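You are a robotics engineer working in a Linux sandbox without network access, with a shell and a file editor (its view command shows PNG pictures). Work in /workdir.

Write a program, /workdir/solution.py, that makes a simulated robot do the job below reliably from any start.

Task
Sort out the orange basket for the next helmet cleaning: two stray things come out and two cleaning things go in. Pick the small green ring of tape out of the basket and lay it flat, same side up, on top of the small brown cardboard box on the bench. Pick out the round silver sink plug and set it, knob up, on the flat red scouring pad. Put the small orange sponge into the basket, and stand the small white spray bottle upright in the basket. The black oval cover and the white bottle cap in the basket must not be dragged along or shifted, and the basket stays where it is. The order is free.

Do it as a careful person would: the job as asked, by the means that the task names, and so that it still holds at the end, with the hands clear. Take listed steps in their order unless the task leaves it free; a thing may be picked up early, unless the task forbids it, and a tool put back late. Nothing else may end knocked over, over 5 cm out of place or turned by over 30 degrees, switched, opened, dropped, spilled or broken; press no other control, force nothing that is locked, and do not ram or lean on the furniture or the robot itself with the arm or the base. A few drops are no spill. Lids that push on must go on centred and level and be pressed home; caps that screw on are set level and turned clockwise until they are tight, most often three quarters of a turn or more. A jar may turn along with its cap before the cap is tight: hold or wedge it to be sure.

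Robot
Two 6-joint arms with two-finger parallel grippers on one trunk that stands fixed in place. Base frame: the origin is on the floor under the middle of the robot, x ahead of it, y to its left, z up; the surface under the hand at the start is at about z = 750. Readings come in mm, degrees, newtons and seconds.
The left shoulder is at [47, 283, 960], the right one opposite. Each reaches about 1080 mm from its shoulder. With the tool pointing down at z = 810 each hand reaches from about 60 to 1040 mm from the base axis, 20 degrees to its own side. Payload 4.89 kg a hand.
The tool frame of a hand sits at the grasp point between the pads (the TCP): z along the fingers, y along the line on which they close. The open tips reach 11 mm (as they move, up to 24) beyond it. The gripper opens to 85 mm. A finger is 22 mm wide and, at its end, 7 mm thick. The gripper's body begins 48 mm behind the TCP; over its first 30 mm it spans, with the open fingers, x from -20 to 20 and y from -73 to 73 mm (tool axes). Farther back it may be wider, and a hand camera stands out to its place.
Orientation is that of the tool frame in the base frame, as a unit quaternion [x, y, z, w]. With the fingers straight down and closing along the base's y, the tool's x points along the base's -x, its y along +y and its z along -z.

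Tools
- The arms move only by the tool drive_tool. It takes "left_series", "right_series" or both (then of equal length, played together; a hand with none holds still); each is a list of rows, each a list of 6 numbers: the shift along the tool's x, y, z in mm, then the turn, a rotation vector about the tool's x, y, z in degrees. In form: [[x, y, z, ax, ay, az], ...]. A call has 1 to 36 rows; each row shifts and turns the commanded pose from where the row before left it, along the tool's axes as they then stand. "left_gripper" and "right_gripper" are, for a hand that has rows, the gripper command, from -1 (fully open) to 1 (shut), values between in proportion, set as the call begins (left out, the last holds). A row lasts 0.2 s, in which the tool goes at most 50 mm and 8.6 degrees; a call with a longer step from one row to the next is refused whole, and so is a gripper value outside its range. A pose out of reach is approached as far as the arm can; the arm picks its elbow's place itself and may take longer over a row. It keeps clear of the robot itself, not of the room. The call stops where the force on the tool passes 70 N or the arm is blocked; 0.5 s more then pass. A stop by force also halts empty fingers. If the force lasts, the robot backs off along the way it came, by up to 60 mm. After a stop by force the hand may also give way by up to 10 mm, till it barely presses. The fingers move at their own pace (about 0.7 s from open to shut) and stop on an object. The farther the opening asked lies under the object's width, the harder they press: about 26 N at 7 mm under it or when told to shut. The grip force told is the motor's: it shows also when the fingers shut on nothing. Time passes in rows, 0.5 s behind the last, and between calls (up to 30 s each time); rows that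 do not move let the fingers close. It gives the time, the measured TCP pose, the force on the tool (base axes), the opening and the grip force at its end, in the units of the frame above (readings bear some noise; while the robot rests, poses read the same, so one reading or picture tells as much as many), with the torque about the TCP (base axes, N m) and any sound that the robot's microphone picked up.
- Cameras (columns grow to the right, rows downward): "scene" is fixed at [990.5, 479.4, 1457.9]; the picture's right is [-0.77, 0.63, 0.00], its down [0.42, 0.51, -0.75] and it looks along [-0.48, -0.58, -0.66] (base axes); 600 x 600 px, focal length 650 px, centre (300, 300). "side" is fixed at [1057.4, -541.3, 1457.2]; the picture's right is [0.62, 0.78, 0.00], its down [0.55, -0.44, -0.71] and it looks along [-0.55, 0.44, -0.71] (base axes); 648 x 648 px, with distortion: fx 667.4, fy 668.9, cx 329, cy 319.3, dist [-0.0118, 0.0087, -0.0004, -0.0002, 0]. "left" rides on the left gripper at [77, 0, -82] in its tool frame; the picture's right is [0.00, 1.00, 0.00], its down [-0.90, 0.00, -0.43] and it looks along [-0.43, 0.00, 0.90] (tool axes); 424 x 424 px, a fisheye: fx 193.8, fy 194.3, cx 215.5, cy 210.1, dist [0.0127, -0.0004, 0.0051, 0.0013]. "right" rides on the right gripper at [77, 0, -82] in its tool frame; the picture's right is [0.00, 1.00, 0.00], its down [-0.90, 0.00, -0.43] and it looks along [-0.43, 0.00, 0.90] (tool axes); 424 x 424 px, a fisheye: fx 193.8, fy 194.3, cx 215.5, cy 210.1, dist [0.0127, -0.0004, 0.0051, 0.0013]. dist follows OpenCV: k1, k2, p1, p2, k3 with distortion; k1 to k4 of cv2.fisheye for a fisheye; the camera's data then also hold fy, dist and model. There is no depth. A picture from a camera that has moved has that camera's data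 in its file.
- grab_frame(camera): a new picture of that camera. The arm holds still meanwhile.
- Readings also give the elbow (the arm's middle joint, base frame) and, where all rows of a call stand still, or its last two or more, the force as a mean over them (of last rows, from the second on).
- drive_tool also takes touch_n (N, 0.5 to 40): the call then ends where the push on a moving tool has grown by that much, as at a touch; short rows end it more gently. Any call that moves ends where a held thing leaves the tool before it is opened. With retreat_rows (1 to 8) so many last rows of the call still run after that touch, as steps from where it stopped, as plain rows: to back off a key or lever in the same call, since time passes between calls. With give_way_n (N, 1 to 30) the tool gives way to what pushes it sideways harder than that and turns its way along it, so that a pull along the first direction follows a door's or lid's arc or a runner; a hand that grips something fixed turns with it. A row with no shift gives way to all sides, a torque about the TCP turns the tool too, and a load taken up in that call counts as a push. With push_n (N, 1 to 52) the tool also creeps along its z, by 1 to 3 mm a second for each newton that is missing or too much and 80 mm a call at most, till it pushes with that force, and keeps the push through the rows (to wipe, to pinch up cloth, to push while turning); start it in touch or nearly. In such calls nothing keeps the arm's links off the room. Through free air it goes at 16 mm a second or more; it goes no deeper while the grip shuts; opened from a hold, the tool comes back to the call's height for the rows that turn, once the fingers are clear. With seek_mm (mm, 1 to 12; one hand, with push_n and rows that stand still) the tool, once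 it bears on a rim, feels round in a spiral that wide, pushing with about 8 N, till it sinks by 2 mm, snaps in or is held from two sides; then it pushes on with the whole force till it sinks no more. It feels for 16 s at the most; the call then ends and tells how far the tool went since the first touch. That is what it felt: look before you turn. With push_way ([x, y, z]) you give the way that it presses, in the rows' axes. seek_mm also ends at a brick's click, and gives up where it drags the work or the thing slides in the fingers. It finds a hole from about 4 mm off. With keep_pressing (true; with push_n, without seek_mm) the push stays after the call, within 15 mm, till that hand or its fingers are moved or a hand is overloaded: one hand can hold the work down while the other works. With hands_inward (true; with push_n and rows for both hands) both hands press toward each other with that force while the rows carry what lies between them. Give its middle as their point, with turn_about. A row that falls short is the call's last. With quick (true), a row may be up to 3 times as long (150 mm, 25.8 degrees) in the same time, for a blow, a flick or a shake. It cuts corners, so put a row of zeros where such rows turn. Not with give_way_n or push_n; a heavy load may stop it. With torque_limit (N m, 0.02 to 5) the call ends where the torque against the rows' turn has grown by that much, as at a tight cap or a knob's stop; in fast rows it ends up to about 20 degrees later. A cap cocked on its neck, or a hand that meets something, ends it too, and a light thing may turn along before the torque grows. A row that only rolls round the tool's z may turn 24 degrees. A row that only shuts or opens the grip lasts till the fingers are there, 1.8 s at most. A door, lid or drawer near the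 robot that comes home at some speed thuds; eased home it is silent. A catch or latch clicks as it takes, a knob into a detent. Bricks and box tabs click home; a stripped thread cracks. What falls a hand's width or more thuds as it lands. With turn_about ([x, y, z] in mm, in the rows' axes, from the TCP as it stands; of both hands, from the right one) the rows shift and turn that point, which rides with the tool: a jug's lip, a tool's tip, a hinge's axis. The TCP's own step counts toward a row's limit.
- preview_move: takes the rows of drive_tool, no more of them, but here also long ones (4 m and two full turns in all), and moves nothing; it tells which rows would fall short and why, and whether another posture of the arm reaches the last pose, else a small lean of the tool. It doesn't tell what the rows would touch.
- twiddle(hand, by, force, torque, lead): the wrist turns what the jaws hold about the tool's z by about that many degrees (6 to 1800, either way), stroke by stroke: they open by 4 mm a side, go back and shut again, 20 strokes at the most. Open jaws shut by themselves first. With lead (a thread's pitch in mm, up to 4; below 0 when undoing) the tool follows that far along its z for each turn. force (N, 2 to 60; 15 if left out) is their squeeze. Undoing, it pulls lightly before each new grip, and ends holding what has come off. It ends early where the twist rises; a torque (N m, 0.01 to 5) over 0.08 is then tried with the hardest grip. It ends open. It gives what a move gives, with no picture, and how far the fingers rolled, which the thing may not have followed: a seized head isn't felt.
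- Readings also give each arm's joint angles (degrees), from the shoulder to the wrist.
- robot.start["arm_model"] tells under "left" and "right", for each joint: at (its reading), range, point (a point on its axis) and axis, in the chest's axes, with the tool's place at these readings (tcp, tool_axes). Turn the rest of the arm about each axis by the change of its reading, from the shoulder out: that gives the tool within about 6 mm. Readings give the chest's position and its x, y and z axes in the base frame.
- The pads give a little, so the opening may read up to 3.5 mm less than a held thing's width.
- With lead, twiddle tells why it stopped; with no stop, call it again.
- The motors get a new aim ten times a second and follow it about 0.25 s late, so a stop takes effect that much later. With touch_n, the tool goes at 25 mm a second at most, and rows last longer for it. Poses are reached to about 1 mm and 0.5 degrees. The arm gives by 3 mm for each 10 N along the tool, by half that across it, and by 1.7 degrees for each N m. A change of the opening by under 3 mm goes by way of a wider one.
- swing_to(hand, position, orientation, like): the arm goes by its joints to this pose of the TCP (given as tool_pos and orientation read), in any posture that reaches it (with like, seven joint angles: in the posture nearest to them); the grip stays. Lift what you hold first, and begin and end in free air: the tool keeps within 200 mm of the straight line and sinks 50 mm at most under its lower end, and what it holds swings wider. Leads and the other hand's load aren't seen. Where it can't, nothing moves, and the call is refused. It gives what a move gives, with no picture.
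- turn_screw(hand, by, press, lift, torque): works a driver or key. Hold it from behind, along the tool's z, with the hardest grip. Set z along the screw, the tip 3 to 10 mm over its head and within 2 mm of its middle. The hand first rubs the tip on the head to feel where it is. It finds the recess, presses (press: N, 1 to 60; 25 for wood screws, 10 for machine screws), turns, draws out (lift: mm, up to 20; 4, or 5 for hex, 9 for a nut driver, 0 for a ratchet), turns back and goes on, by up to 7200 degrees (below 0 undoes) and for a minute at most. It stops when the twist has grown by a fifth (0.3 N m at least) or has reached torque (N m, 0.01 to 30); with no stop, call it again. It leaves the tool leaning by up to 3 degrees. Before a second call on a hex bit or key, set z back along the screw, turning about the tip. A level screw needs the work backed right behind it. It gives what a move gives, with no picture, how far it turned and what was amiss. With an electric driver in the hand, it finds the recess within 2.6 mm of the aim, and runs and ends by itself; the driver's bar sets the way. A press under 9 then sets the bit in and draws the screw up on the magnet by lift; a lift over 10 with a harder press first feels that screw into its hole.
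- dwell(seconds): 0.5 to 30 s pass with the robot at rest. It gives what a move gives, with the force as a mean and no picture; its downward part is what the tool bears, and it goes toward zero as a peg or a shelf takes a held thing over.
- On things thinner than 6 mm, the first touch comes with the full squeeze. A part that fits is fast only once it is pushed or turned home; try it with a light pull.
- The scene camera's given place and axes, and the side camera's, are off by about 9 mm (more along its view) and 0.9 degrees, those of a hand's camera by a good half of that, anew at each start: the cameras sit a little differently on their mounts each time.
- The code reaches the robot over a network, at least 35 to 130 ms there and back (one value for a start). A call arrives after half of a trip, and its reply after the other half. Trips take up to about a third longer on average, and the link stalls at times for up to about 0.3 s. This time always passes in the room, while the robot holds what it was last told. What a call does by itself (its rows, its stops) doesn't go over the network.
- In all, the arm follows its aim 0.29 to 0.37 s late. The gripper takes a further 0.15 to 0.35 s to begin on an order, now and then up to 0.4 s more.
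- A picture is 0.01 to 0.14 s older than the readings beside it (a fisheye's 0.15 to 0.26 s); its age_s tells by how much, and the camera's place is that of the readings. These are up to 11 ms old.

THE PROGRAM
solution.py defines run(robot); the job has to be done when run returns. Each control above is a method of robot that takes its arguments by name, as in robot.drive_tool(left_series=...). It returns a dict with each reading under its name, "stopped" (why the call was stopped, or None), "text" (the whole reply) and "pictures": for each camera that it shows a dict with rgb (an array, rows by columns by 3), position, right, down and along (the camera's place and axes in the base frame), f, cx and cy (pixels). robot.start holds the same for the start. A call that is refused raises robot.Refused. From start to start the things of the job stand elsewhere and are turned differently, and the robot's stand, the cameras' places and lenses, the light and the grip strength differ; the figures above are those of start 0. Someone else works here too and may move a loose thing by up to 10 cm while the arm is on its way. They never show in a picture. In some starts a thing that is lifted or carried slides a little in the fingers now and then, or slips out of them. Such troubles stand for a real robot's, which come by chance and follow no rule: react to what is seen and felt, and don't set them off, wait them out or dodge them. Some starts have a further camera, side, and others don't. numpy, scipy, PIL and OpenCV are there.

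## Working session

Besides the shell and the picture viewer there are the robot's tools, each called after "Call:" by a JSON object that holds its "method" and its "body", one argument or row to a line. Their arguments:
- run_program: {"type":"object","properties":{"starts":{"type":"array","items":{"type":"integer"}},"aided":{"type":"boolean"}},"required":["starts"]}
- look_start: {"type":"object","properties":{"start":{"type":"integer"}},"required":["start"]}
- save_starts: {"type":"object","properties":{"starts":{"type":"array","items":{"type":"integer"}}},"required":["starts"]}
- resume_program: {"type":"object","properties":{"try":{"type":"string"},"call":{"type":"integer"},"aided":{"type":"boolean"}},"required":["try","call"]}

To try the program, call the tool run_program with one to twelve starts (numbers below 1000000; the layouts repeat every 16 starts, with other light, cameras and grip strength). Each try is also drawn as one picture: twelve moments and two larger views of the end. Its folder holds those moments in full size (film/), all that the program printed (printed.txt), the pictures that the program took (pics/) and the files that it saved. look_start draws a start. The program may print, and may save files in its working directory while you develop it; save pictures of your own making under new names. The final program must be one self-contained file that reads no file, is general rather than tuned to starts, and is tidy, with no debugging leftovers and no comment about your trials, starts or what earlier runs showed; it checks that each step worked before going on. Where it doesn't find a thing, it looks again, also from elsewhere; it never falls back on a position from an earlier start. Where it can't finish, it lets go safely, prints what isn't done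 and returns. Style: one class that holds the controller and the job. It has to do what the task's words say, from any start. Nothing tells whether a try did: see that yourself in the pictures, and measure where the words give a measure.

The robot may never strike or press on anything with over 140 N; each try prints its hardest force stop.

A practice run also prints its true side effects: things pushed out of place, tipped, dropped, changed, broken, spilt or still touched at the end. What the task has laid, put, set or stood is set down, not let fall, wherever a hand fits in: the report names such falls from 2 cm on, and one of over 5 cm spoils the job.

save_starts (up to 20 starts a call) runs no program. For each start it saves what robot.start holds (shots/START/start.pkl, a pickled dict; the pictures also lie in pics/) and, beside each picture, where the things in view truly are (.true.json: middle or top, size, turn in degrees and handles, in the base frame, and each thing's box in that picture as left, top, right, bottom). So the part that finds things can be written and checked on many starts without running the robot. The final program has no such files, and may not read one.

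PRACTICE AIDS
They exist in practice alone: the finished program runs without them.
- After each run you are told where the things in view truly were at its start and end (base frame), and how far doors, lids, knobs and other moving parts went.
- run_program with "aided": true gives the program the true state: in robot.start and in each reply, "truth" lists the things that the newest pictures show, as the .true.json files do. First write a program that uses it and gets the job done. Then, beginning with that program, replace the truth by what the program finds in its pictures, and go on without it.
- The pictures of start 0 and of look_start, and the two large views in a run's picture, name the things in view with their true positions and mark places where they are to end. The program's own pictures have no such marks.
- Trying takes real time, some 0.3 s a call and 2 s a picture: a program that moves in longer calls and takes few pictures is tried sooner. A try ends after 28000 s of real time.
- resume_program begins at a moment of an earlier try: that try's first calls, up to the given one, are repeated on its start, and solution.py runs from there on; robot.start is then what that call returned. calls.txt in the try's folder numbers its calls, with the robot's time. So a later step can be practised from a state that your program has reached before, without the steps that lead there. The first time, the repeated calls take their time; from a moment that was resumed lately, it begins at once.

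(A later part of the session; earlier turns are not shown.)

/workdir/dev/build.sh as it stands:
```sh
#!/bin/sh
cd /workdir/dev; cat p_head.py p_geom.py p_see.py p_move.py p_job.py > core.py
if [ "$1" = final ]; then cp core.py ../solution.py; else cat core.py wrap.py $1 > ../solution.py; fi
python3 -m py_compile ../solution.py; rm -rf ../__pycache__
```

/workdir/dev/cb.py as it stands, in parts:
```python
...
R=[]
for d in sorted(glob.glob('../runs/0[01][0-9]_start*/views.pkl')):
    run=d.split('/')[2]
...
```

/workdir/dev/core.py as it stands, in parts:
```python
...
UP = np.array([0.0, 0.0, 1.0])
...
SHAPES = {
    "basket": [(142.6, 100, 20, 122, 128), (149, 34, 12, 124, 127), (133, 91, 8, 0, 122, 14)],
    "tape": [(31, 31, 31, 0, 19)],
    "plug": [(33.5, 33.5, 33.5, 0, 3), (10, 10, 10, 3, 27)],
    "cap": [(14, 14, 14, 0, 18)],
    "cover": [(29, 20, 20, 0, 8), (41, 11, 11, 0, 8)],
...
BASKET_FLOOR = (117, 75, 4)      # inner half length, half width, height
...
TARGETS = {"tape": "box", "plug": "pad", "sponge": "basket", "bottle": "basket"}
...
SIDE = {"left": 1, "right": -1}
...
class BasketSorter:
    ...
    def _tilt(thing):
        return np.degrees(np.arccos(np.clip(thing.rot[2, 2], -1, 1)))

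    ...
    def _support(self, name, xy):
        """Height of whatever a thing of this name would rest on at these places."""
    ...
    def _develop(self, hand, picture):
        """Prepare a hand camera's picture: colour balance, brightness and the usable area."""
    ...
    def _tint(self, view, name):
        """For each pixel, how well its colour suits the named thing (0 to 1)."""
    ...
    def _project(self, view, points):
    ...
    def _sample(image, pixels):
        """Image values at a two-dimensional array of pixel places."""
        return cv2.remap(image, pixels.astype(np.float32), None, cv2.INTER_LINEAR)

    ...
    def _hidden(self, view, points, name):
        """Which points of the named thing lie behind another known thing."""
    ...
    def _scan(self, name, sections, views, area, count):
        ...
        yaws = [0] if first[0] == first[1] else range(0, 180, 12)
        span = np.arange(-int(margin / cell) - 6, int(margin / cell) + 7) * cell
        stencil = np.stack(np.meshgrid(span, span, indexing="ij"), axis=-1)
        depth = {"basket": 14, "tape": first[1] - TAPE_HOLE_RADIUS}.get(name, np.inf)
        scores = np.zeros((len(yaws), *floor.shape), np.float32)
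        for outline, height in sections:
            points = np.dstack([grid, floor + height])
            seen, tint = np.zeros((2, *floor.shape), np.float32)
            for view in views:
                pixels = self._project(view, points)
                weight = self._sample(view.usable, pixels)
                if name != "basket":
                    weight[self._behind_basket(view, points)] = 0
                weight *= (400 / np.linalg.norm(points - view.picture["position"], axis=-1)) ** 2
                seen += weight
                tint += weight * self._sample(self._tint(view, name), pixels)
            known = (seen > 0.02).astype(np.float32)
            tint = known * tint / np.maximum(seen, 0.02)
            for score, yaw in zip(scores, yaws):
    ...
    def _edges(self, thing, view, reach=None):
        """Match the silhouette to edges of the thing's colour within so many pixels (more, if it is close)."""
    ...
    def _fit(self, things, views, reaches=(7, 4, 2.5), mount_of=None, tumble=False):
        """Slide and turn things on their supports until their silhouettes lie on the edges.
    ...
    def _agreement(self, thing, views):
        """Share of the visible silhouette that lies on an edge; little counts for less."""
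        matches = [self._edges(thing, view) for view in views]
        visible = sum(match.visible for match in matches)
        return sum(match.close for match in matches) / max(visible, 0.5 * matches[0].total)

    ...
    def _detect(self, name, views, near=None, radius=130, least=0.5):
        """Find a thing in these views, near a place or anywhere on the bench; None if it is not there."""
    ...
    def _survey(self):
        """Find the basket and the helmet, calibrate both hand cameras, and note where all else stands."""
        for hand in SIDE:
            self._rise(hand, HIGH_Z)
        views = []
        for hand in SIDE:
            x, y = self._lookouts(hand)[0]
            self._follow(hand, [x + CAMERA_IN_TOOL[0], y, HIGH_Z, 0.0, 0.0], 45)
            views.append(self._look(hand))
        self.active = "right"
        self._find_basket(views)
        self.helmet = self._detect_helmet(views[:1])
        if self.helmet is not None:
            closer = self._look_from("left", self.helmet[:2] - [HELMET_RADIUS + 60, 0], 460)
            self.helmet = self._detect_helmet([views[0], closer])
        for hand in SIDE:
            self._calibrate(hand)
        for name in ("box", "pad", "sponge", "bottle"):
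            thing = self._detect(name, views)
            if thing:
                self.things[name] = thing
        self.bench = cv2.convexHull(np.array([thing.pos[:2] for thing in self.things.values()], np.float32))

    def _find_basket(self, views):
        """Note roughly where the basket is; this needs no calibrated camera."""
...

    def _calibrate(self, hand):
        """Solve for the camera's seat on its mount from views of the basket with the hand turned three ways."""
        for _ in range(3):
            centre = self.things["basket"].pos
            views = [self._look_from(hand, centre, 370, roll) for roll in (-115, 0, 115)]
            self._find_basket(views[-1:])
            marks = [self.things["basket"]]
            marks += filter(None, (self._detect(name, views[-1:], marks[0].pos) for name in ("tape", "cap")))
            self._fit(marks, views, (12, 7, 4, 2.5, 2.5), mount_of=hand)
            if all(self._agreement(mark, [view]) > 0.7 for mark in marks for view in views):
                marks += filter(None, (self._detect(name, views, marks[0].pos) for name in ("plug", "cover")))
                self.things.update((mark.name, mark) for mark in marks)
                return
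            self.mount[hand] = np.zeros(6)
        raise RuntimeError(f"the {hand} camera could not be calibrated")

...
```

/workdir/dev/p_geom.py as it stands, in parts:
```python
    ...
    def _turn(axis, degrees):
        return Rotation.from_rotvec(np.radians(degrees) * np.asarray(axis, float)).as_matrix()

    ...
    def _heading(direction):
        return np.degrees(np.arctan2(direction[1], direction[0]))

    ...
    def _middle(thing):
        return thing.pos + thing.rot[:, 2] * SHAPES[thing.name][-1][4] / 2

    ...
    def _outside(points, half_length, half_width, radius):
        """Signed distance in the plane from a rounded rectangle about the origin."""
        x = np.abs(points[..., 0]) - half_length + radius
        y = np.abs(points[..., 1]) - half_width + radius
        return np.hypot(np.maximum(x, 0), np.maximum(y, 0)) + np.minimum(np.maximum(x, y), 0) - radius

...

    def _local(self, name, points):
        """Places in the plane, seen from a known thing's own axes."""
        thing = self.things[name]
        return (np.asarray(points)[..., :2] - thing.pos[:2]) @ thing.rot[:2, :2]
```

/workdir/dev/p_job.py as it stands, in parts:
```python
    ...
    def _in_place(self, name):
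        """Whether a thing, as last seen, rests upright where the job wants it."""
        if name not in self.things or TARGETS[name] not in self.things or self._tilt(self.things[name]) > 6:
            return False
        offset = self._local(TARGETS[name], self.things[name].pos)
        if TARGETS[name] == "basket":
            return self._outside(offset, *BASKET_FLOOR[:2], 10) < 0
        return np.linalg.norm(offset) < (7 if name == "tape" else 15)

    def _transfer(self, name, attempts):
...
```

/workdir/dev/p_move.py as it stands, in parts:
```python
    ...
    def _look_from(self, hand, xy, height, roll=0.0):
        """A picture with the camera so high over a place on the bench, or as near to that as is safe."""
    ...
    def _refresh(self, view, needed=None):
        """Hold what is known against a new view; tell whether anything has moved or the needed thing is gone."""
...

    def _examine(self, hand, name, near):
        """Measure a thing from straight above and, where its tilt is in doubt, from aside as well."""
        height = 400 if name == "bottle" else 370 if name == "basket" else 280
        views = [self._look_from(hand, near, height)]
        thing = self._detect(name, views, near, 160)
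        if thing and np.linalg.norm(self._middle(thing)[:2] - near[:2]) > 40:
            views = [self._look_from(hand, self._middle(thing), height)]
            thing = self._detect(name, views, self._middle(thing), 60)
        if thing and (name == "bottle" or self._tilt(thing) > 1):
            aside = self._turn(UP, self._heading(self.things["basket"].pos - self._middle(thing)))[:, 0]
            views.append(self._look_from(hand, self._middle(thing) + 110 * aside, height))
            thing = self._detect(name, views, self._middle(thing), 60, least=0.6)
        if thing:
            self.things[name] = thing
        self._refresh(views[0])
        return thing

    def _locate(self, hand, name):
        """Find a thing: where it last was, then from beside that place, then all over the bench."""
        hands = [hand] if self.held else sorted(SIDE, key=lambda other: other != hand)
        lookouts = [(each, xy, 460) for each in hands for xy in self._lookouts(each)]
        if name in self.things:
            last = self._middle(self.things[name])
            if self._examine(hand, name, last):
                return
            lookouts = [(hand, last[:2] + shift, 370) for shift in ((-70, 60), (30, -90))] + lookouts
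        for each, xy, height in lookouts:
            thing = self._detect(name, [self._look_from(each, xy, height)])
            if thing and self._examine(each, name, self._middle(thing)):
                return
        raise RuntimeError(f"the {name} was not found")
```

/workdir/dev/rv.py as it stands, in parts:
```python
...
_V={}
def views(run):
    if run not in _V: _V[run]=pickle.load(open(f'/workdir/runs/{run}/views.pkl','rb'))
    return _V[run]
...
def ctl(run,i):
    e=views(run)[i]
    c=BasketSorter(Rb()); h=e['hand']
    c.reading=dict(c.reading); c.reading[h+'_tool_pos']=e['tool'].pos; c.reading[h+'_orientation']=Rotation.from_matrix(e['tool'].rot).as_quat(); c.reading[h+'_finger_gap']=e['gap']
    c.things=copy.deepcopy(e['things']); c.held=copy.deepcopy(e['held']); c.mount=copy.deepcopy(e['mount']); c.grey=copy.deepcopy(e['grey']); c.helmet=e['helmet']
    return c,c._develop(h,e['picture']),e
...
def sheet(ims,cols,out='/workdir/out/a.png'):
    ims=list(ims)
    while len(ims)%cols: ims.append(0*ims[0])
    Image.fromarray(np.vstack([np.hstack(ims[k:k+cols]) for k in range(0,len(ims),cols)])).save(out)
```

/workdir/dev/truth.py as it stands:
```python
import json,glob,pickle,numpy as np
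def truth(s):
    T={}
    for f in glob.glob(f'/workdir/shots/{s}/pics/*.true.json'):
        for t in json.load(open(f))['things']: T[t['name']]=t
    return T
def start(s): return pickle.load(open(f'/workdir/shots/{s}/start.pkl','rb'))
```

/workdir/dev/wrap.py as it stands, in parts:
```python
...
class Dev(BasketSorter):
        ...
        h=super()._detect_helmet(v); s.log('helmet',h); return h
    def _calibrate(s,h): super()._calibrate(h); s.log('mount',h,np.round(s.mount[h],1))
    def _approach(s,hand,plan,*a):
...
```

View /workdir/out/a.png

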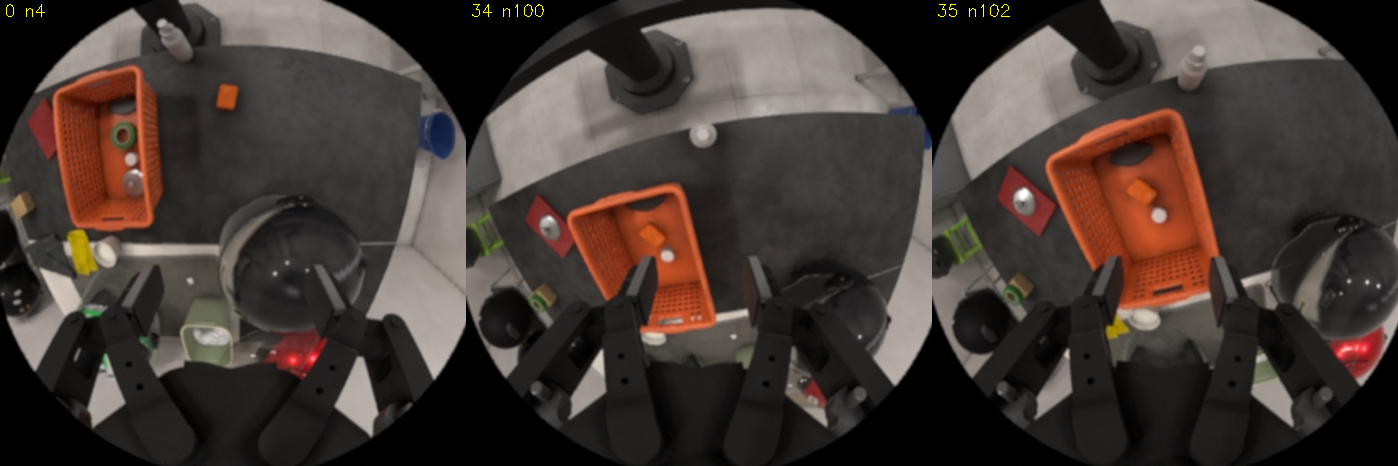

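```bash
cd /workdir; awk '/TRANSFER \(.bottle/{f=1} f' runs/014_start208/dev.txt | grep -E "look|detect bottle|TROUBLE" | cut -c1-120 | awk '/look/{l=$4" "$5" "$6" "$7" "$8" "$9; next} {$1="";$2="";print l,"|",$0}' | sed 's/detect bottle//; s/tilt//; s/err.*\])//' | head -34; cat dev/ev.py; python3 - <<'E'
import json
print(open('/workdir/runs/013_start208/pics/'+sorted(__import__('os').listdir('/workdir/runs/013_start208/pics'))[20]).read()[:500])
E
```

```text
34 left [ 411. 208. 1150.] |    ([412.2, 208.8, 750.0], -21, '', 0, ' 0.7
35 left [ 504. 144. 1147.] |    None None
36 left [ 343. 268. 1121.] |    ([411.6, 208.9, 750.0], 3, '', 0, ' 0.96
37 left [ 413. 208. 1147.] |    ([412.3, 208.7, 750.0], -8, '', 0, ' 0.68
38 left [ 502. 145. 1155.] |    None None
39 left [ 445. 120. 1119.] |    ([412.5, 208.4, 750.0], -33, '', 0, ' 0.59
40 left [ 412. 210. 1149.] |    ([412.1, 209.0, 750.0], 2, '', 0, ' 0.68
41 left [ 502. 146. 1150.] |    None None
42 left [ 599. 318. 1210.] |    ([412.2, 208.8, 750.0], 1, '', 0, ' 1.0
43 left [ 416. 208. 1151.] |    ([412.5, 208.8, 750.0], -22, '', 0, ' 0.68
44 left [ 502. 145. 1148.] |    None None
45 left [ 450. 121. 1211.] |    ([865.9, 309.2, 768.5], 89, '', 90, ' 0.74
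46 left [ 769. 253. 1148.] |    ([1059.5, 312.7, 768.5], 11, '', 90, ' 0.7
47 left [ 785. 323. 1150.] |    ([1049.8, 307.7, 765.2], 2, '', 55, ' 0.55
48 left [ 780. 272. 1150.] |    None None
49 left [ 683. 98. 1211.] |    ([380.5, -350.6, 768.5], 82, '', 90, ' 0.64
50 left [ 375. -238. 1147.] |    None None
51 left [ 452. 479. 1213.] |    ([412.5, 207.9, 750.0], 3, '', 0, ' 0.64
52 left [ 415. 208. 1150.] |    ([412.3, 209.0, 750.0], -24, '', 0, ' 0.7
53 left [ 501. 145. 1150.] |    None None
54 right [ 600. -318. 1210.] |    ([864.9, 272.4, 765.2], 69, '', 55, ' 0.89
55 right [ 626. 36. 1148.] |    ([871.5, 109.1, 768.5], 95, '', 90, ' 0.56
56 right [ 626. 27. 1151.] |    None None
56 right [ 626. 27. 1151.] |    None None
57 right [ 448. -121. 1210.] |    ([898.7, -218.0, 765.2], 173, '', 55, ' 0.98
58 right [ 761. -231. 1153.] |    ([874.7, -225.8, 750.0], 9, '', 0, ' 0.72
59 right [ 778. -250. 1153.] |    ([874.9, -227.8, 750.0], 23, '', 0, ' 0.61
60 right [ 744. -165. 1147.] |    None None
61 right [ 685. -99. 1210.] |    None None
62 right [ 450. -480. 1207.] |    ([889.1, -229.7, 765.2], 24, '', 55, ' 0.75
63 right [ 776. -267. 1148.] |    ([876.9, -229.9, 750.0], -23, '', 0, ' 0.56
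64 right [ 779. -254. 1149.] |    ([875.2, -228.2, 750.0], 46, '', 0, ' 0.61
65 right [ 744. -166. 1148.] |    None None
65 right [ 744. -166. 1148.] |   TROUBLE RuntimeError('the bottle was not found')
"""offline detection check on logged views: ev.py NAME [glob]"""
import sys,glob,os
from rv import *
from multiprocessing import Pool
MID={'tape':9.5,'plug':13.5,'sponge':12,'bottle':66}
def one(a):
    run,name=a; out=[]
    for i,e in enumerate(views(run)):
        if i<9 or not e['truth']: continue
        if run<'007':
            if e['held']: continue
            e.setdefault('helmet',None)
        if e['held'] and e['held'].name==name: continue
        eye=e['picture']['position']; h=eye[2]-750
        if h<250: continue
        c,v,e=ctl(run,i); t=e['truth'].get(name)
        d=np.linalg.norm(np.subtract(t['centre'][:2],eye[:2])) if t else 999
        c.things.pop(name,None)
        if d<60 and abs(v.axes[2,2]+0.9)<0.03:
            f=c._detect(name,[v],np.array(t['centre']),160); kind='over'
        elif d<200:
            f=c._detect(name,[v],np.array(t['centre']),130); kind='side'
        elif d>330 and i%2:
            f=c._detect(name,[v],eye,160); kind='absent'
        else: continue
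        err=(f.pos+f.rot[:,2]*MID.get(name,0))[:2]-t['centre'][:2] if f and t else None
        where='' if not t else {754:'basket',759:'pad',790:'box',750:'bench'}.get(round(t.get('foot_top_z',[t['centre'][2]-MID.get(name,0)])[0]),'other')
        out.append((kind,where,run,i,None if f is None else round(c._agreement(f,[v]),2),err,f and np.round(f.pos)))
    _=sys.modules['rv']._V.pop(run)
    return out
if __name__=='__main__':
    runs=sorted(os.path.basename(os.path.dirname(p)) for g in (sys.argv[2:] or ['00[67]*']) for p in glob.glob(f'/workdir/runs/{g}/views.pkl'))
    for name in sys.argv[1].split(','):
        with Pool(2) as p: R=sum(p.map(one,[(r,name) for r in runs],1),[])
        print('==',name)
        for key in sorted({r[:2] for r in R if r[0]!='absent'}):
            S=[r for r in R if r[:2]==key]; ok=[r for r in S if r[5] is not None and np.linalg.norm(r[5])<8]
            print(key,len(S),'ok',len(ok),'none',[(r[2][2:].replace('_start','.'),r[3]) for r in S if r[4] is None][:5],sum(r[4] is None for r in S),'wrong',[(r[2][2:].replace('_start','.'),r[3],r[4]) for r in S if r[4] is not None and not any(r is o for o in ok)][:6],
              ('agree min/med %.2f %.2f err rms/max %.1f %.1f'%(min(r[4] for r in ok),np.median([r[4] for r in ok]),np.sqrt(np.mean([r[5]@r[5] for r in ok])),max(np.linalg.norm(r[5]) for r in ok)) if ok else ''))
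        print('big',[(r[0],r[2][2:].replace('_start','.'),r[3],np.round(r[5],1).tolist()) for r in R if r[0]=='over' and r[5] is not None and np.linalg.norm(r[5])>2.5][:6])
        S=[r for r in R if r[0]=='absent']; fp=[(r[2][2:].replace('_start','.'),r[3],r[4]) for r in S if r[4] is not None]; print('absent',len(S),'false',len(fp),fp[:8])
{"position": [609.9, 68.7, 1119.6], "right": [0.9938, 0.1104, -0.0026], "down": [0.1008, -0.8969, 0.4305], "along": [0.0453, -0.4282, -0.9026], "f": 193.8, "cx": 215.5, "cy": 210.1, "fy": 194.3, "dist": [0.0127, -0.0004, 0.0051, 0.0013], "model": "fisheye", "age_s": 0.207}
```

```bash
cd /workdir/dev; ./build.sh; export OMP_NUM_THREADS=1; cat > bt.py <<'E'
"""true-bottle statistics at examine pairs"""
import sys,glob,rv
from rv import *
def fill(c,t,v):
    P=np.vstack([[(r*np.cos(a),r*np.sin(a),z) for z in np.linspace(b[3]+5,b[4]-5,5) for r in (0.55*b[0],) for a in np.arange(0,6.2,1.05)] for b in SHAPES['bottle']])
    W=t.pos+P@t.rot.T; px=c._project(v,W)[None]; ok=(c._sample(v.usable,px)[0]>.99)&~c._hidden(v,W,'bottle')
    return np.mean(c._sample(c._tint(v,'bottle'),px)[0][ok]) if ok.any() else np.nan
if __name__=='__main__':
  rows=[]
  for d in sorted(glob.glob('../runs/0[01][0-9]_start*/views.pkl')):
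    run=d.split('/')[2]
    if run<'007': continue
    V=views(run); seen=0
    for i in range(9,len(V)-1):
        e=V[i]; T=e['truth'].get('bottle')
        if not T or e['held']: continue
        eye=e['picture']['position']; e2=V[i+1]['picture']['position']
        if abs(eye[2]-1150)<12 and abs(e2[2]-1150)<30 and np.linalg.norm(eye[:2]-T['centre'][:2])<115 and np.linalg.norm((e2-eye)[:2])>45 and not V[i+1]['held'] and 'bottle' in V[i+1]['things']:
            if run=='014_start208' and seen: continue
            seen+=1
            c,v,_=ctl(run,i); _,v2,_=ctl(run,i+1)
            t=c._detect('bottle',[v,v2],np.array(T['centre']),60,least=0)
            if t is None: print(run,i,'none'); continue
            err=np.linalg.norm((t.pos+66*t.rot[:,2])[:2]-T['centre'][:2])
            inb=c._support('bottle',t.pos[:2])>752
            rows.append((run[1:].replace('_start','.'),i,int(inb),round(c._tilt(t)),round(err),*[round(float(x),2) for x in (c._agreement(t,[v]),c._agreement(t,[v2]),c._agreement(t,[v,v2]),fill(c,t,v),fill(c,t,v2))]))
    rv._V.clear()
  for key,f in (('bench',lambda r:not r[2] and r[3]<20),('basket',lambda r:r[2] and r[3]<20),('lying',lambda r:r[3]>=20)):
    S=[r for r in rows if f(r)]; print(key,len(S),'median',np.median([r[5:] for r in S],axis=0),'min',np.nanmin([r[5:] for r in S],axis=0))
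    for r in sorted(S,key=lambda r:r[7])[:7]: print('  ',*r)
E
python3 bt.py
```

```text
bench 37 median [1.   1.   1.   1.   0.95] min [0.7  0.53 0.58 0.95 0.88]
   14.208 34 0 0 0 0.7 0.53 0.58 1.0 0.9
   08.16 88 0 0 0 0.72 0.57 0.61 1.0 0.93
   08.14 51 0 0 1 1.0 0.83 0.87 1.0 0.94
   12.110 39 0 0 0 1.0 0.85 0.89 1.0 0.99
   08.19 87 0 0 1 1.0 0.9 0.93 1.0 0.88
   08.24 52 0 0 1 0.87 0.95 0.93 1.0 0.96
   12.103 35 0 0 2 1.0 0.95 0.96 1.0 0.96
basket 98 median [1. 1. 1. 1. 1.] min [0.81 0.78 0.84 0.87 0.82]
   07.11 52 1 0 1 1.0 0.78 0.84 1.0 0.93
   14.203 49 1 0 1 1.0 0.81 0.86 1.0 0.94
   14.203 50 1 0 1 0.81 1.0 0.86 0.94 0.99
   07.12 45 1 0 2 0.83 0.98 0.87 0.92 1.0
   07.12 46 1 0 2 1.0 0.83 0.87 1.0 0.94
   11.28 59 1 0 0 1.0 0.83 0.87 0.97 0.93
   07.12 44 1 0 1 1.0 0.83 0.88 1.0 0.92
lying 76 median [0.98 0.98 0.98 0.98 0.98] min [0.85 0.85 0.85 0.67 0.68]
   08.23 196 1 90 30 0.85 0.86 0.85 0.68 0.68
   08.23 192 1 90 30 0.86 0.85 0.86 0.67 0.71
   08.16 95 1 55 1 0.95 0.86 0.91 0.95 0.95
   08.16 94 1 55 1 0.89 0.95 0.92 0.91 0.95
   11.18 44 0 90 2 0.97 0.88 0.92 0.95 0.91
   09.18 40 0 90 2 0.97 0.88 0.93 0.92 0.91
   08.19 94 1 90 1 0.94 0.94 0.94 0.98 0.96
```

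```bash
cd /workdir/dev; export OMP_NUM_THREADS=1; python3 - <<'E'
s=open('p_move.py').read()
old=s[s.index("    def _examine(self, hand, name, near):"):s.index("    def _locate(self, hand, name):")]
new='''    def _examine(self, hand, name, near):
        """Measure a thing from straight above and, where its tilt is in doubt, from aside as well."""
        height = 400 if name == "bottle" else 370 if name == "basket" else 280
        view = self._look_from(hand, near, height)
        thing = self._detect(name, [view], near, 160)
        if thing and np.linalg.norm(self._middle(thing)[:2] - near[:2]) > 40:
            view = self._look_from(hand, self._middle(thing), height)
            thing = self._detect(name, [view], self._middle(thing), 60)
        if thing and (name == "bottle" or self._tilt(thing) > 1):
            thing = self._confirm(thing, view, height)
        if thing:
            self.things[name] = thing
        self._refresh(view)
        return thing

    def _confirm(self, thing, above, height):
        """Measure a thing anew with a second view, from the first side on which its outline stands out."""
        middle = self._middle(thing)
        outward = self._heading(middle - self.things["basket"].pos)
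        for turn in (180, 90, 270) if self._over_basket_floor(middle) else (0, 90, 270, 180):
            views = [above, self._look_from(above.hand, middle + 110 * self._turn(UP, outward + turn)[:, 0], height)]
            found = self._detect(thing.name, views, middle, 60)
            if found and self._agreement(found, views) > 0.75:
                return found
        return None

'''
s=s.replace(old,new); open('p_move.py','w').write(s)
s=open('p_geom.py').read()
s=s.replace('''    def _local(self, name, points):''','''    def _over_basket_floor(self, point):
        return self._outside(self._local("basket", point), *BASKET_FLOOR[:2], 10) < 0

    def _local(self, name, points):''')
open('p_geom.py','w').write(s)
s=open('p_job.py').read()
old='''        offset = self._local(TARGETS[name], self.things[name].pos)
        if TARGETS[name] == "basket":
            return self._outside(offset, *BASKET_FLOOR[:2], 10) < 0
        return np.linalg.norm(offset) < (7 if name == "tape" else 15)
'''
new='''        if TARGETS[name] == "basket":
            return self._over_basket_floor(self.things[name].pos)
        return np.linalg.norm(self._local(TARGETS[name], self.things[name].pos)) < (7 if name == "tape" else 15)
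'''
assert old in s
open('p_job.py','w').write(s.replace(old,new))
E
./build.sh; cat > rp.py <<'E'
"""views from a clean run's pics, with the state of a logged run of the same start"""
from rv import *
import json,glob
def pics(run,like,i0=-1):
    e=views(like)[i0]
    for p in sorted(glob.glob(f'/workdir/runs/{run}/pics/*.json'))[:]:
        if p.endswith('true.json') or '/000_' in p: continue
        J=json.load(open(p)); h='left' if 'left' in p else 'right'
        pic={k:(np.array(v) if isinstance(v,list) else v) for k,v in J.items()}; pic['rgb']=np.array(Image.open(p[:-5]+'.png').convert('RGB'))
        A=np.c_[pic['right'],pic['down'],pic['along']]; rot=A@np.array([[0,1,0],[-.9027,0,-.4302],[-.4302,0,.9027]])
        c,_,_=ctl(like,i0); c.held=None
        c.reading[h+'_tool_pos']=pic['position']-rot@[77,0,-82]; c.reading[h+'_orientation']=Rotation.from_matrix(rot).as_quat(); c.reading[h+'_finger_gap']=55
        yield p.split('/')[-1],c,c._develop(h,pic)
E
python3 - <<'E'
from rp import *
ims=[]
for n,c,v in list(pics('013_start203','014_start203'))[9:]:
    eye=v.picture['position']; b=c.things['basket']; aside=np.linalg.norm((b.pos-eye)[:2])
    if aside>300 or eye[2]<980: continue
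    m=c._edges(b,v)
    if m.close<0.8*m.visible:
        f=c._detect('basket',[v],c._middle(b)); print(n,eye.round(),round(aside),m.close,m.visible,m.total,f and ((f.pos-b.pos).round(),round(c._agreement(f,[v]),2))); ims.append(v.picture['rgb'])
sheet(ims[:4],4)
E
```

```text
195_left.json [ 528.  -59. 1039.] 71 48 61 119 (array([-2.,  1.,  0.]), np.float64(0.97))
197_left.json [528. -60. 982.] 70 33 48 122 (array([-2.,  1.,  0.]), np.float64(0.75))
```

```bash
cd /workdir; ls runs/013_start203; sed -n '1,3p' runs/013_start203/calls.txt | cut -c1-200; python3 - <<'E'
import json,glob,numpy as np
out=[]
for p in sorted(glob.glob('/workdir/runs/013_start203/pics/*.json')):
    if '/000_' in p: continue
    J=json.load(open(p)); out.append(p.split('/')[-1][:5]+str(np.round(J['position']).astype(int).tolist()).replace(' ',''))
print(' '.join(out))
E
```

```text
calls.txt
film
film.png
pics
printed.txt
solution.py
1 1.6 s drive_tool
2 3.1 s drive_tool
3 5.7 s drive_tool
005_l[600,320,1211] 007_r[600,-320,1212] 011_l[645,379,1210] 014_l[566,-125,1118] 017_l[564,-124,1120] 020_l[564,-123,1120] 025_r[566,-120,1120] 028_r[564,-119,1120] 031_r[565,-119,1120] 034_r[596,-125,1030] 037_r[527,-161,1012] 040_r[527,-162,946] 043_r[593,-118,1028] 048_r[540,-72,1017] 051_r[542,-72,947] 053_r[541,-72,892] 056_r[542,-72,856] 062_r[581,-456,955] 066_r[644,-435,1031] 068_r[572,-461,977] 071_r[571,-460,927] 078_r[645,-440,1029] 081_r[484,-116,1029] 085_r[583,-112,991] 087_r[585,-112,931] 090_r[584,-113,878] 092_r[584,-111,842] 100_r[481,-110,1030] 104_r[587,-116,1001] 106_r[586,-118,932] 108_r[586,-117,878] 111_r[588,-116,842] 117_r[451,-488,952] 119_r[442,-373,1030] 121_r[351,-327,945] 124_r[350,-326,881] 131_r[445,-371,1029] 134_l[517,250,1030] 138_l[442,266,1014] 140_l[443,261,947] 142_l[444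,264,892] 144_l[443,263,858] 150_l[522,-113,1019] 153_l[557,-119,1119] 156_l[520,-109,1093] 158_l[564,-120,1119] 160_l[524,-115,1096] 162_l[524,-115,952] 165_l[523,-118,897] 173_r[599,-132,1030] 176_l[497,349,1147] 179_l[510,242,1152] 182_l[496,364,1053] 184_l[495,366,977] 186_l[495,365,943] 193_l[527,-61,1123] 195_l[528,-59,1039] 197_l[528,-60,982] 205_r[530,-78,1150] 208_r[600,-160,1150] 210_r[530,-74,1148] 212_r[600,-163,1150] 215_r[600,-133,1030] 217_r[444,-374,1028] 220_r[648,-427,1028]
```

```bash
cd /workdir/dev; export OMP_NUM_THREADS=1; python3 - <<'E'
from rp import *
P={n[:3]:(c,v) for n,c,v in pics('013_start203','014_start203')}
c=P['014'][0]; print('other run',{h:c.mount[h].round(1) for h in SIDE},c.things['basket'].pos.round(1),round(c._heading(c.things['basket'].rot[:,0]),1))
c.things={}; c.mount={h:np.zeros(6) for h in SIDE}
for h,ids in (('left',('014','017','020')),('right',('025','028','031'))):
    vs=[P[i][1] for i in ids]; c._find_basket(vs[-1:]); marks=[c.things['basket']]
    marks+=filter(None,(c._detect(n,vs[-1:],marks[0].pos) for n in('tape','cap')))
    c._fit(marks,vs,(12,7,4,2.5,2.5),mount_of=h); print(h,c.mount[h].round(1),marks[0].pos.round(1),round(c._heading(marks[0].rot[:,0]),1),[round(c._agreement(m,[v]),2) for m in marks for v in vs])
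ims=[]
for i in '150 153 156 158 160 173 179 193 195 197 205 208 210 212 215 217 220'.split():
    v=P[i][1]; b=c.things['basket']; m=c._edges(b,v); f=c._detect('basket',[v],c._middle(b))
    print(i,m.close,m.visible,m.total,f and ((f.pos-b.pos).round(1)[:2],round(float(c._agreement(f,[v])),2)))
sheet([P[i][1].picture['rgb'] for i in ('150','156','217')],3)
E
```

```text
other run {'left': array([ 2.2, -4.7,  8.8, -0.5,  0.2,  0.1]), 'right': array([ 2. ,  2.9,  3.1,  0.3,  0.3, -0.1])} [ 565.8 -119.8  750. ] 168.2
left [ 2.3 -4.7  8.8 -0.5  0.2  0. ] [ 565.4 -119.7  750. ] 168.0 [np.float64(0.99), np.float64(0.99), np.float64(0.98), np.float64(1.0), np.float64(1.0), np.float64(1.0), np.float64(1.0), np.float64(1.0), np.float64(1.0)]
right [ 2.2  2.5  3.   0.3  2.  -3.7] [ 565.7 -119.6  750. ] 172.2 [np.float64(0.99), np.float64(0.98), np.float64(0.99), np.float64(1.0), np.float64(1.0), np.float64(1.0), np.float64(1.0), np.float64(1.0), np.float64(1.0)]
150 17 61 121 (array([ 0.8, -0.4]), 0.9)
153 41 115 121 (array([-0.3, -0. ]), 0.91)
156 31 103 121 (array([-0.7, -0.1]), 0.87)
158 41 113 121 (array([-0.2, -0.1]), 0.92)
160 29 105 121 (array([-0.5, -0.1]), 0.88)
173 18 64 121 (array([ 0.4, -2.2]), 0.94)
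179 80 114 147 (array([-3.4, -1.1]), 1.0)
193 26 59 120 (array([-2.1,  0.7]), 0.93)
195 19 62 121 (array([-2.1,  0.6]), 0.97)
197 9 48 121 (array([-2.3,  1.1]), 0.75)
205 56 117 121 (array([2.9, 2.5]), 0.97)
208 47 115 121 (array([-2.6, -2.6]), 0.99)
210 47 118 121 (array([3. , 2.6]), 0.98)
212 78 116 121 (array([-2.6, -2.2]), 0.99)
215 20 65 121 (array([-0.1, -2.1]), 0.94)
217 9 63 148 None
220 2 37 148 None
```

View /workdir/out/a.png

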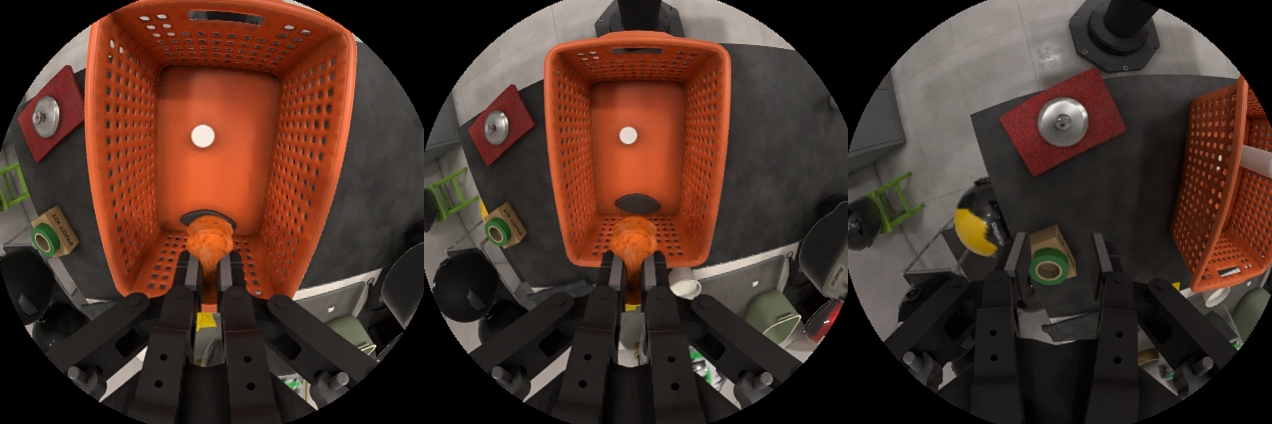

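```bash
cd /workdir/dev; export OMP_NUM_THREADS=1; cat > cal.py <<'E'
import sys,glob,rv
from rv import *
from rp import pics
def calib(c,h,vs,extra):
    c.things={}; c.mount[h]=np.zeros(6); c._find_basket(vs[-1:]); marks=[c.things['basket']]
    marks+=filter(None,(c._detect(n,vs[-1:],marks[0].pos) for n in('tape','cap')))
    c._fit(marks,vs+extra,(12,7,4,2.5,2.5),mount_of=h)
    return marks,min(c._agreement(m,[v]) for m in marks for v in vs)
R={0:[],1:[]}
for d in sorted(glob.glob('../runs/0[01][0-9]_start*/views.pkl')):
    run=d.split('/')[2]
    if run[:3] not in sys.argv[1].split(','): continue
    V=views(run); T={}
    for e in V[:9][::-1]: T.update(e['truth'])
    for h,s,ids in (('left',0,(3,4,5)),('right',1,(6,7,8))):
        c,far,_=ctl(run,s); vs=[ctl(run,i)[1] for i in ids]; c=ctl(run,ids[-1])[0]
        for k in R:
            marks,a=calib(c,h,vs,[far][:k]); b=marks[0]
            errs=[]
            for n in (('sponge',) if h=='left' else ('pad',)):
                t=c._detect(n,[far],np.array(T[n]['centre']),40); errs.append(np.linalg.norm(t.pos[:2]-T[n]['centre'][:2]) if t else np.nan)
            R[k].append((np.linalg.norm(b.pos[:2]-T['basket']['centre'][:2]),abs((c._heading(b.rot[:,0])-T['basket']['yaw'])%180-90),1-a,np.linalg.norm(c.mount[h][3:]),np.linalg.norm(c.mount[h][:3]),errs[0],1-c._agreement(b,[far])))
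    rv._V.clear()
for k,r in R.items():
    print(k,len(r),'pos yaw 1-agree rot trans farerr 1-faragree'); print(np.nanpercentile(r,[50,90,100],axis=0).round(2))
P={n[:3]:(c,v) for n,c,v in pics('013_start203','014_start203')}
c=P['014'][0]
for k in R:
    m,a=calib(c,'right',[P[i][1] for i in('025','028','031')],[P['007'][1]][:k]); print(c.mount['right'].round(1),c._heading(m[0].rot[:,0]))
E
python3 cal.py 007,009,011,012,014
```

```text
0 60 pos yaw 1-agree rot trans farerr 1-faragree
[[ 0.64  0.41  0.02  0.41  5.8   1.05  0.02]
 [ 1.12  0.92  0.06  0.83 12.02  2.14  0.2 ]
 [ 1.36  1.06  0.08  1.48 15.49  4.11  0.63]]
1 60 pos yaw 1-agree rot trans farerr 1-faragree
[[ 0.68  0.16  0.02  0.56  5.85  0.79  0.  ]
 [ 1.05  0.41  0.05  0.86 12.29  1.37  0.03]
 [ 1.34  0.57  0.08  1.15 15.43  2.14  0.06]]
[ 2.2  2.5  3.   0.3  2.  -3.7] 172.1533421514073
[ 2.1  2.9  3.2  0.4  0.3 -0.2] 168.27244326922442
```

```bash
cd /workdir/dev; export OMP_NUM_THREADS=1 OPENBLAS_NUM_THREADS=1; python3 - <<'E'
s=open('p_move.py').read()
def rep(a,b):
    global s
    assert a in s,a
    s=s.replace(a,b)
rep('''        for hand in SIDE:
            self._calibrate(hand)
''','''        for view in views:
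            self._calibrate(view.hand, view)
''')
rep('''    def _calibrate(self, hand):
        """Solve for the camera's seat on its mount from views of the basket with the hand turned three ways."""
''','''    def _calibrate(self, hand, afar):
        """Solve for the camera's seat on its mount from views of the basket with the hand turned three ways.

        The view from afar tells a turn of the camera from a turn of the basket.
        """
''')
rep('''            self._fit(marks, views, (12, 7, 4, 2.5, 2.5), mount_of=hand)
            if all(self._agreement(mark, [view]) > 0.7 for mark in marks for view in views):
''','''            self._fit(marks, [*views, afar], (12, 7, 4, 2.5, 2.5), mount_of=hand)
            plausible = np.linalg.norm(self.mount[hand][3:]) < 2.5
            if plausible and all(self._agreement(mark, [view]) > 0.7 for mark in marks for view in views):
''')
open('p_move.py','w').write(s)
s=open('wrap.py').read()
rep("def _calibrate(s,h): super()._calibrate(h);","def _calibrate(s,h,v): super()._calibrate(h,v);")
open('wrap.py','w').write(s)
E
./build.sh;  awk 'length>120{print FILENAME": "FNR": "length}' core.py; for s in 0 1 8 14; do python3 mock.py $s 2>&1 | tail -1; done
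```

```text
0 {'tape': True, 'plug': True, 'sponge': True, 'bottle': True} minroom [ 0.5 25. ] calls 93 t 17
1 {'tape': True, 'plug': True, 'sponge': True, 'bottle': True} minroom [ 0.5 25. ] calls 91 t 15
8 {'tape': True, 'plug': True, 'sponge': True, 'bottle': True} minroom [ 0.5 25. ] calls 90 t 15
14 {'tape': True, 'plug': True, 'sponge': True, 'bottle': True} minroom [ 0.5 25. ] calls 93 t 16
```

```bash
cd /workdir; grep -n "afar\|def _confirm" solution.py; grep -c "class Test" solution.py; ls runs | tail -3
```

```text
741:    def _calibrate(self, hand, afar):
744:        The view from afar tells a turn of the camera from a turn of the basket.
752:            self._fit(marks, [*views, afar], (12, 7, 4, 2.5, 2.5), mount_of=hand)
793:    def _confirm(self, thing, above, height):
0
013_start211
014_start203
014_start208
```

```bash
cd /workdir/dev; cat > an.sh <<'E'
#!/bin/sh
# anomalies in dev logs: an.sh 015
for d in ../runs/$1_start*; do python3 - $d <<'P'
import sys,re,numpy as np
L=open(sys.argv[1]+'/dev.txt').read().split('\n'); out=[]; go=False; last=None; nl=0
for l in L:
    w=l.split()
    if len(w)<3: continue
    s=None
    if w[2]=='TRANSFER': go=True
    if w[2]=='look' and not go: nl+=1
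    if w[2]=='mount':
        go=go or w[3]=='right'
    if w[2]=='detect' and go:
        m=re.search(r"'err', \[(.*?)\]\) (\S+)",l)
        if not m: s=f'{w[3]}:None' if 'None' in l else f'{w[3]}:notruth'
        else:
            e=np.linalg.norm([float(x) for x in m[1].split(',')])
            if e>3.5 or float(m[2])<0.8: s=f'{w[3]}:err{e:.0f}/{m[2]}'
    if w[2]=='CHANGED': s='CH-'+w[3]
    if w[2]=='TROUBLE': s='TROUBLE '+l.split('Error')[-1][:60]
    if w[2]=='TRUTH':
        if w[3]=='slid':
            v=np.linalg.norm([float(x) for x in re.search(r'\[(.*?)\]',l)[1].split()]); s=f'slid-{w[4]}-{v:.0f}' if v>5 else None
            if s and last and last.startswith('slid-'+w[4]): s=None
        else:
            a,b=[np.array(eval(x)) for x in re.findall(r'\[.*?\]',l)[:2]]; s=f'moved-{w[4]}-{np.linalg.norm(a-b):.0f}'
    if w[2]=='drive' and "'touch_n': 5" in l and 'stopped' in l: s='MET'
    if w[2]=='PLAN':
        m=re.search(r'\], (-?[\d.]+), [\'(]',l)
        if not m or float(m[1])<5: s=f'plan-{w[4]}-{m and m[1]}'
    if s: out.append(f'{w[0]}:{s}'); last=s
print(sys.argv[1].split('start')[1],'recal' if nl>9 else '',' '.join(out))
P
done
E
chmod +x an.sh; ./an.sh 012
```

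```text
100 recal 29:bottle:err4/0.98 94:slid-sponge-15 122:slid-bottle-20
101  48:plug:err1/0.74
102  22:bottle:err5/0.95 48:cover:None 48:box:None
103  99:bottle:None 118:slid-bottle-27
104  57:plug:err4/0.69
105  22:sponge:err2/0.78 48:plug:err2/0.68 105:sponge:None
106  22:box:err18/0.55 38:CH-box 53:plug:err4/0.86 53:cover:None 56:cover:None
107  48:plug:err1/0.78
108  78:bottle:err5/0.99
109  39:cap:err11/0.83 39:CH-box 53:plug:err4/0.93 53:CH-None
110  24:bottle:None 27:bottle:None 31:moved-tape-30 31:tape:err5/0.95 31:CH-tape 34:bottle:None 58:plug:err2/0.76 58:bottle:None 67:plug:err3/0.67 100:bottle:None 111:bottle:None 116:sponge:None 130:slid-bottle-16
111  48:plug:err0/0.72
```

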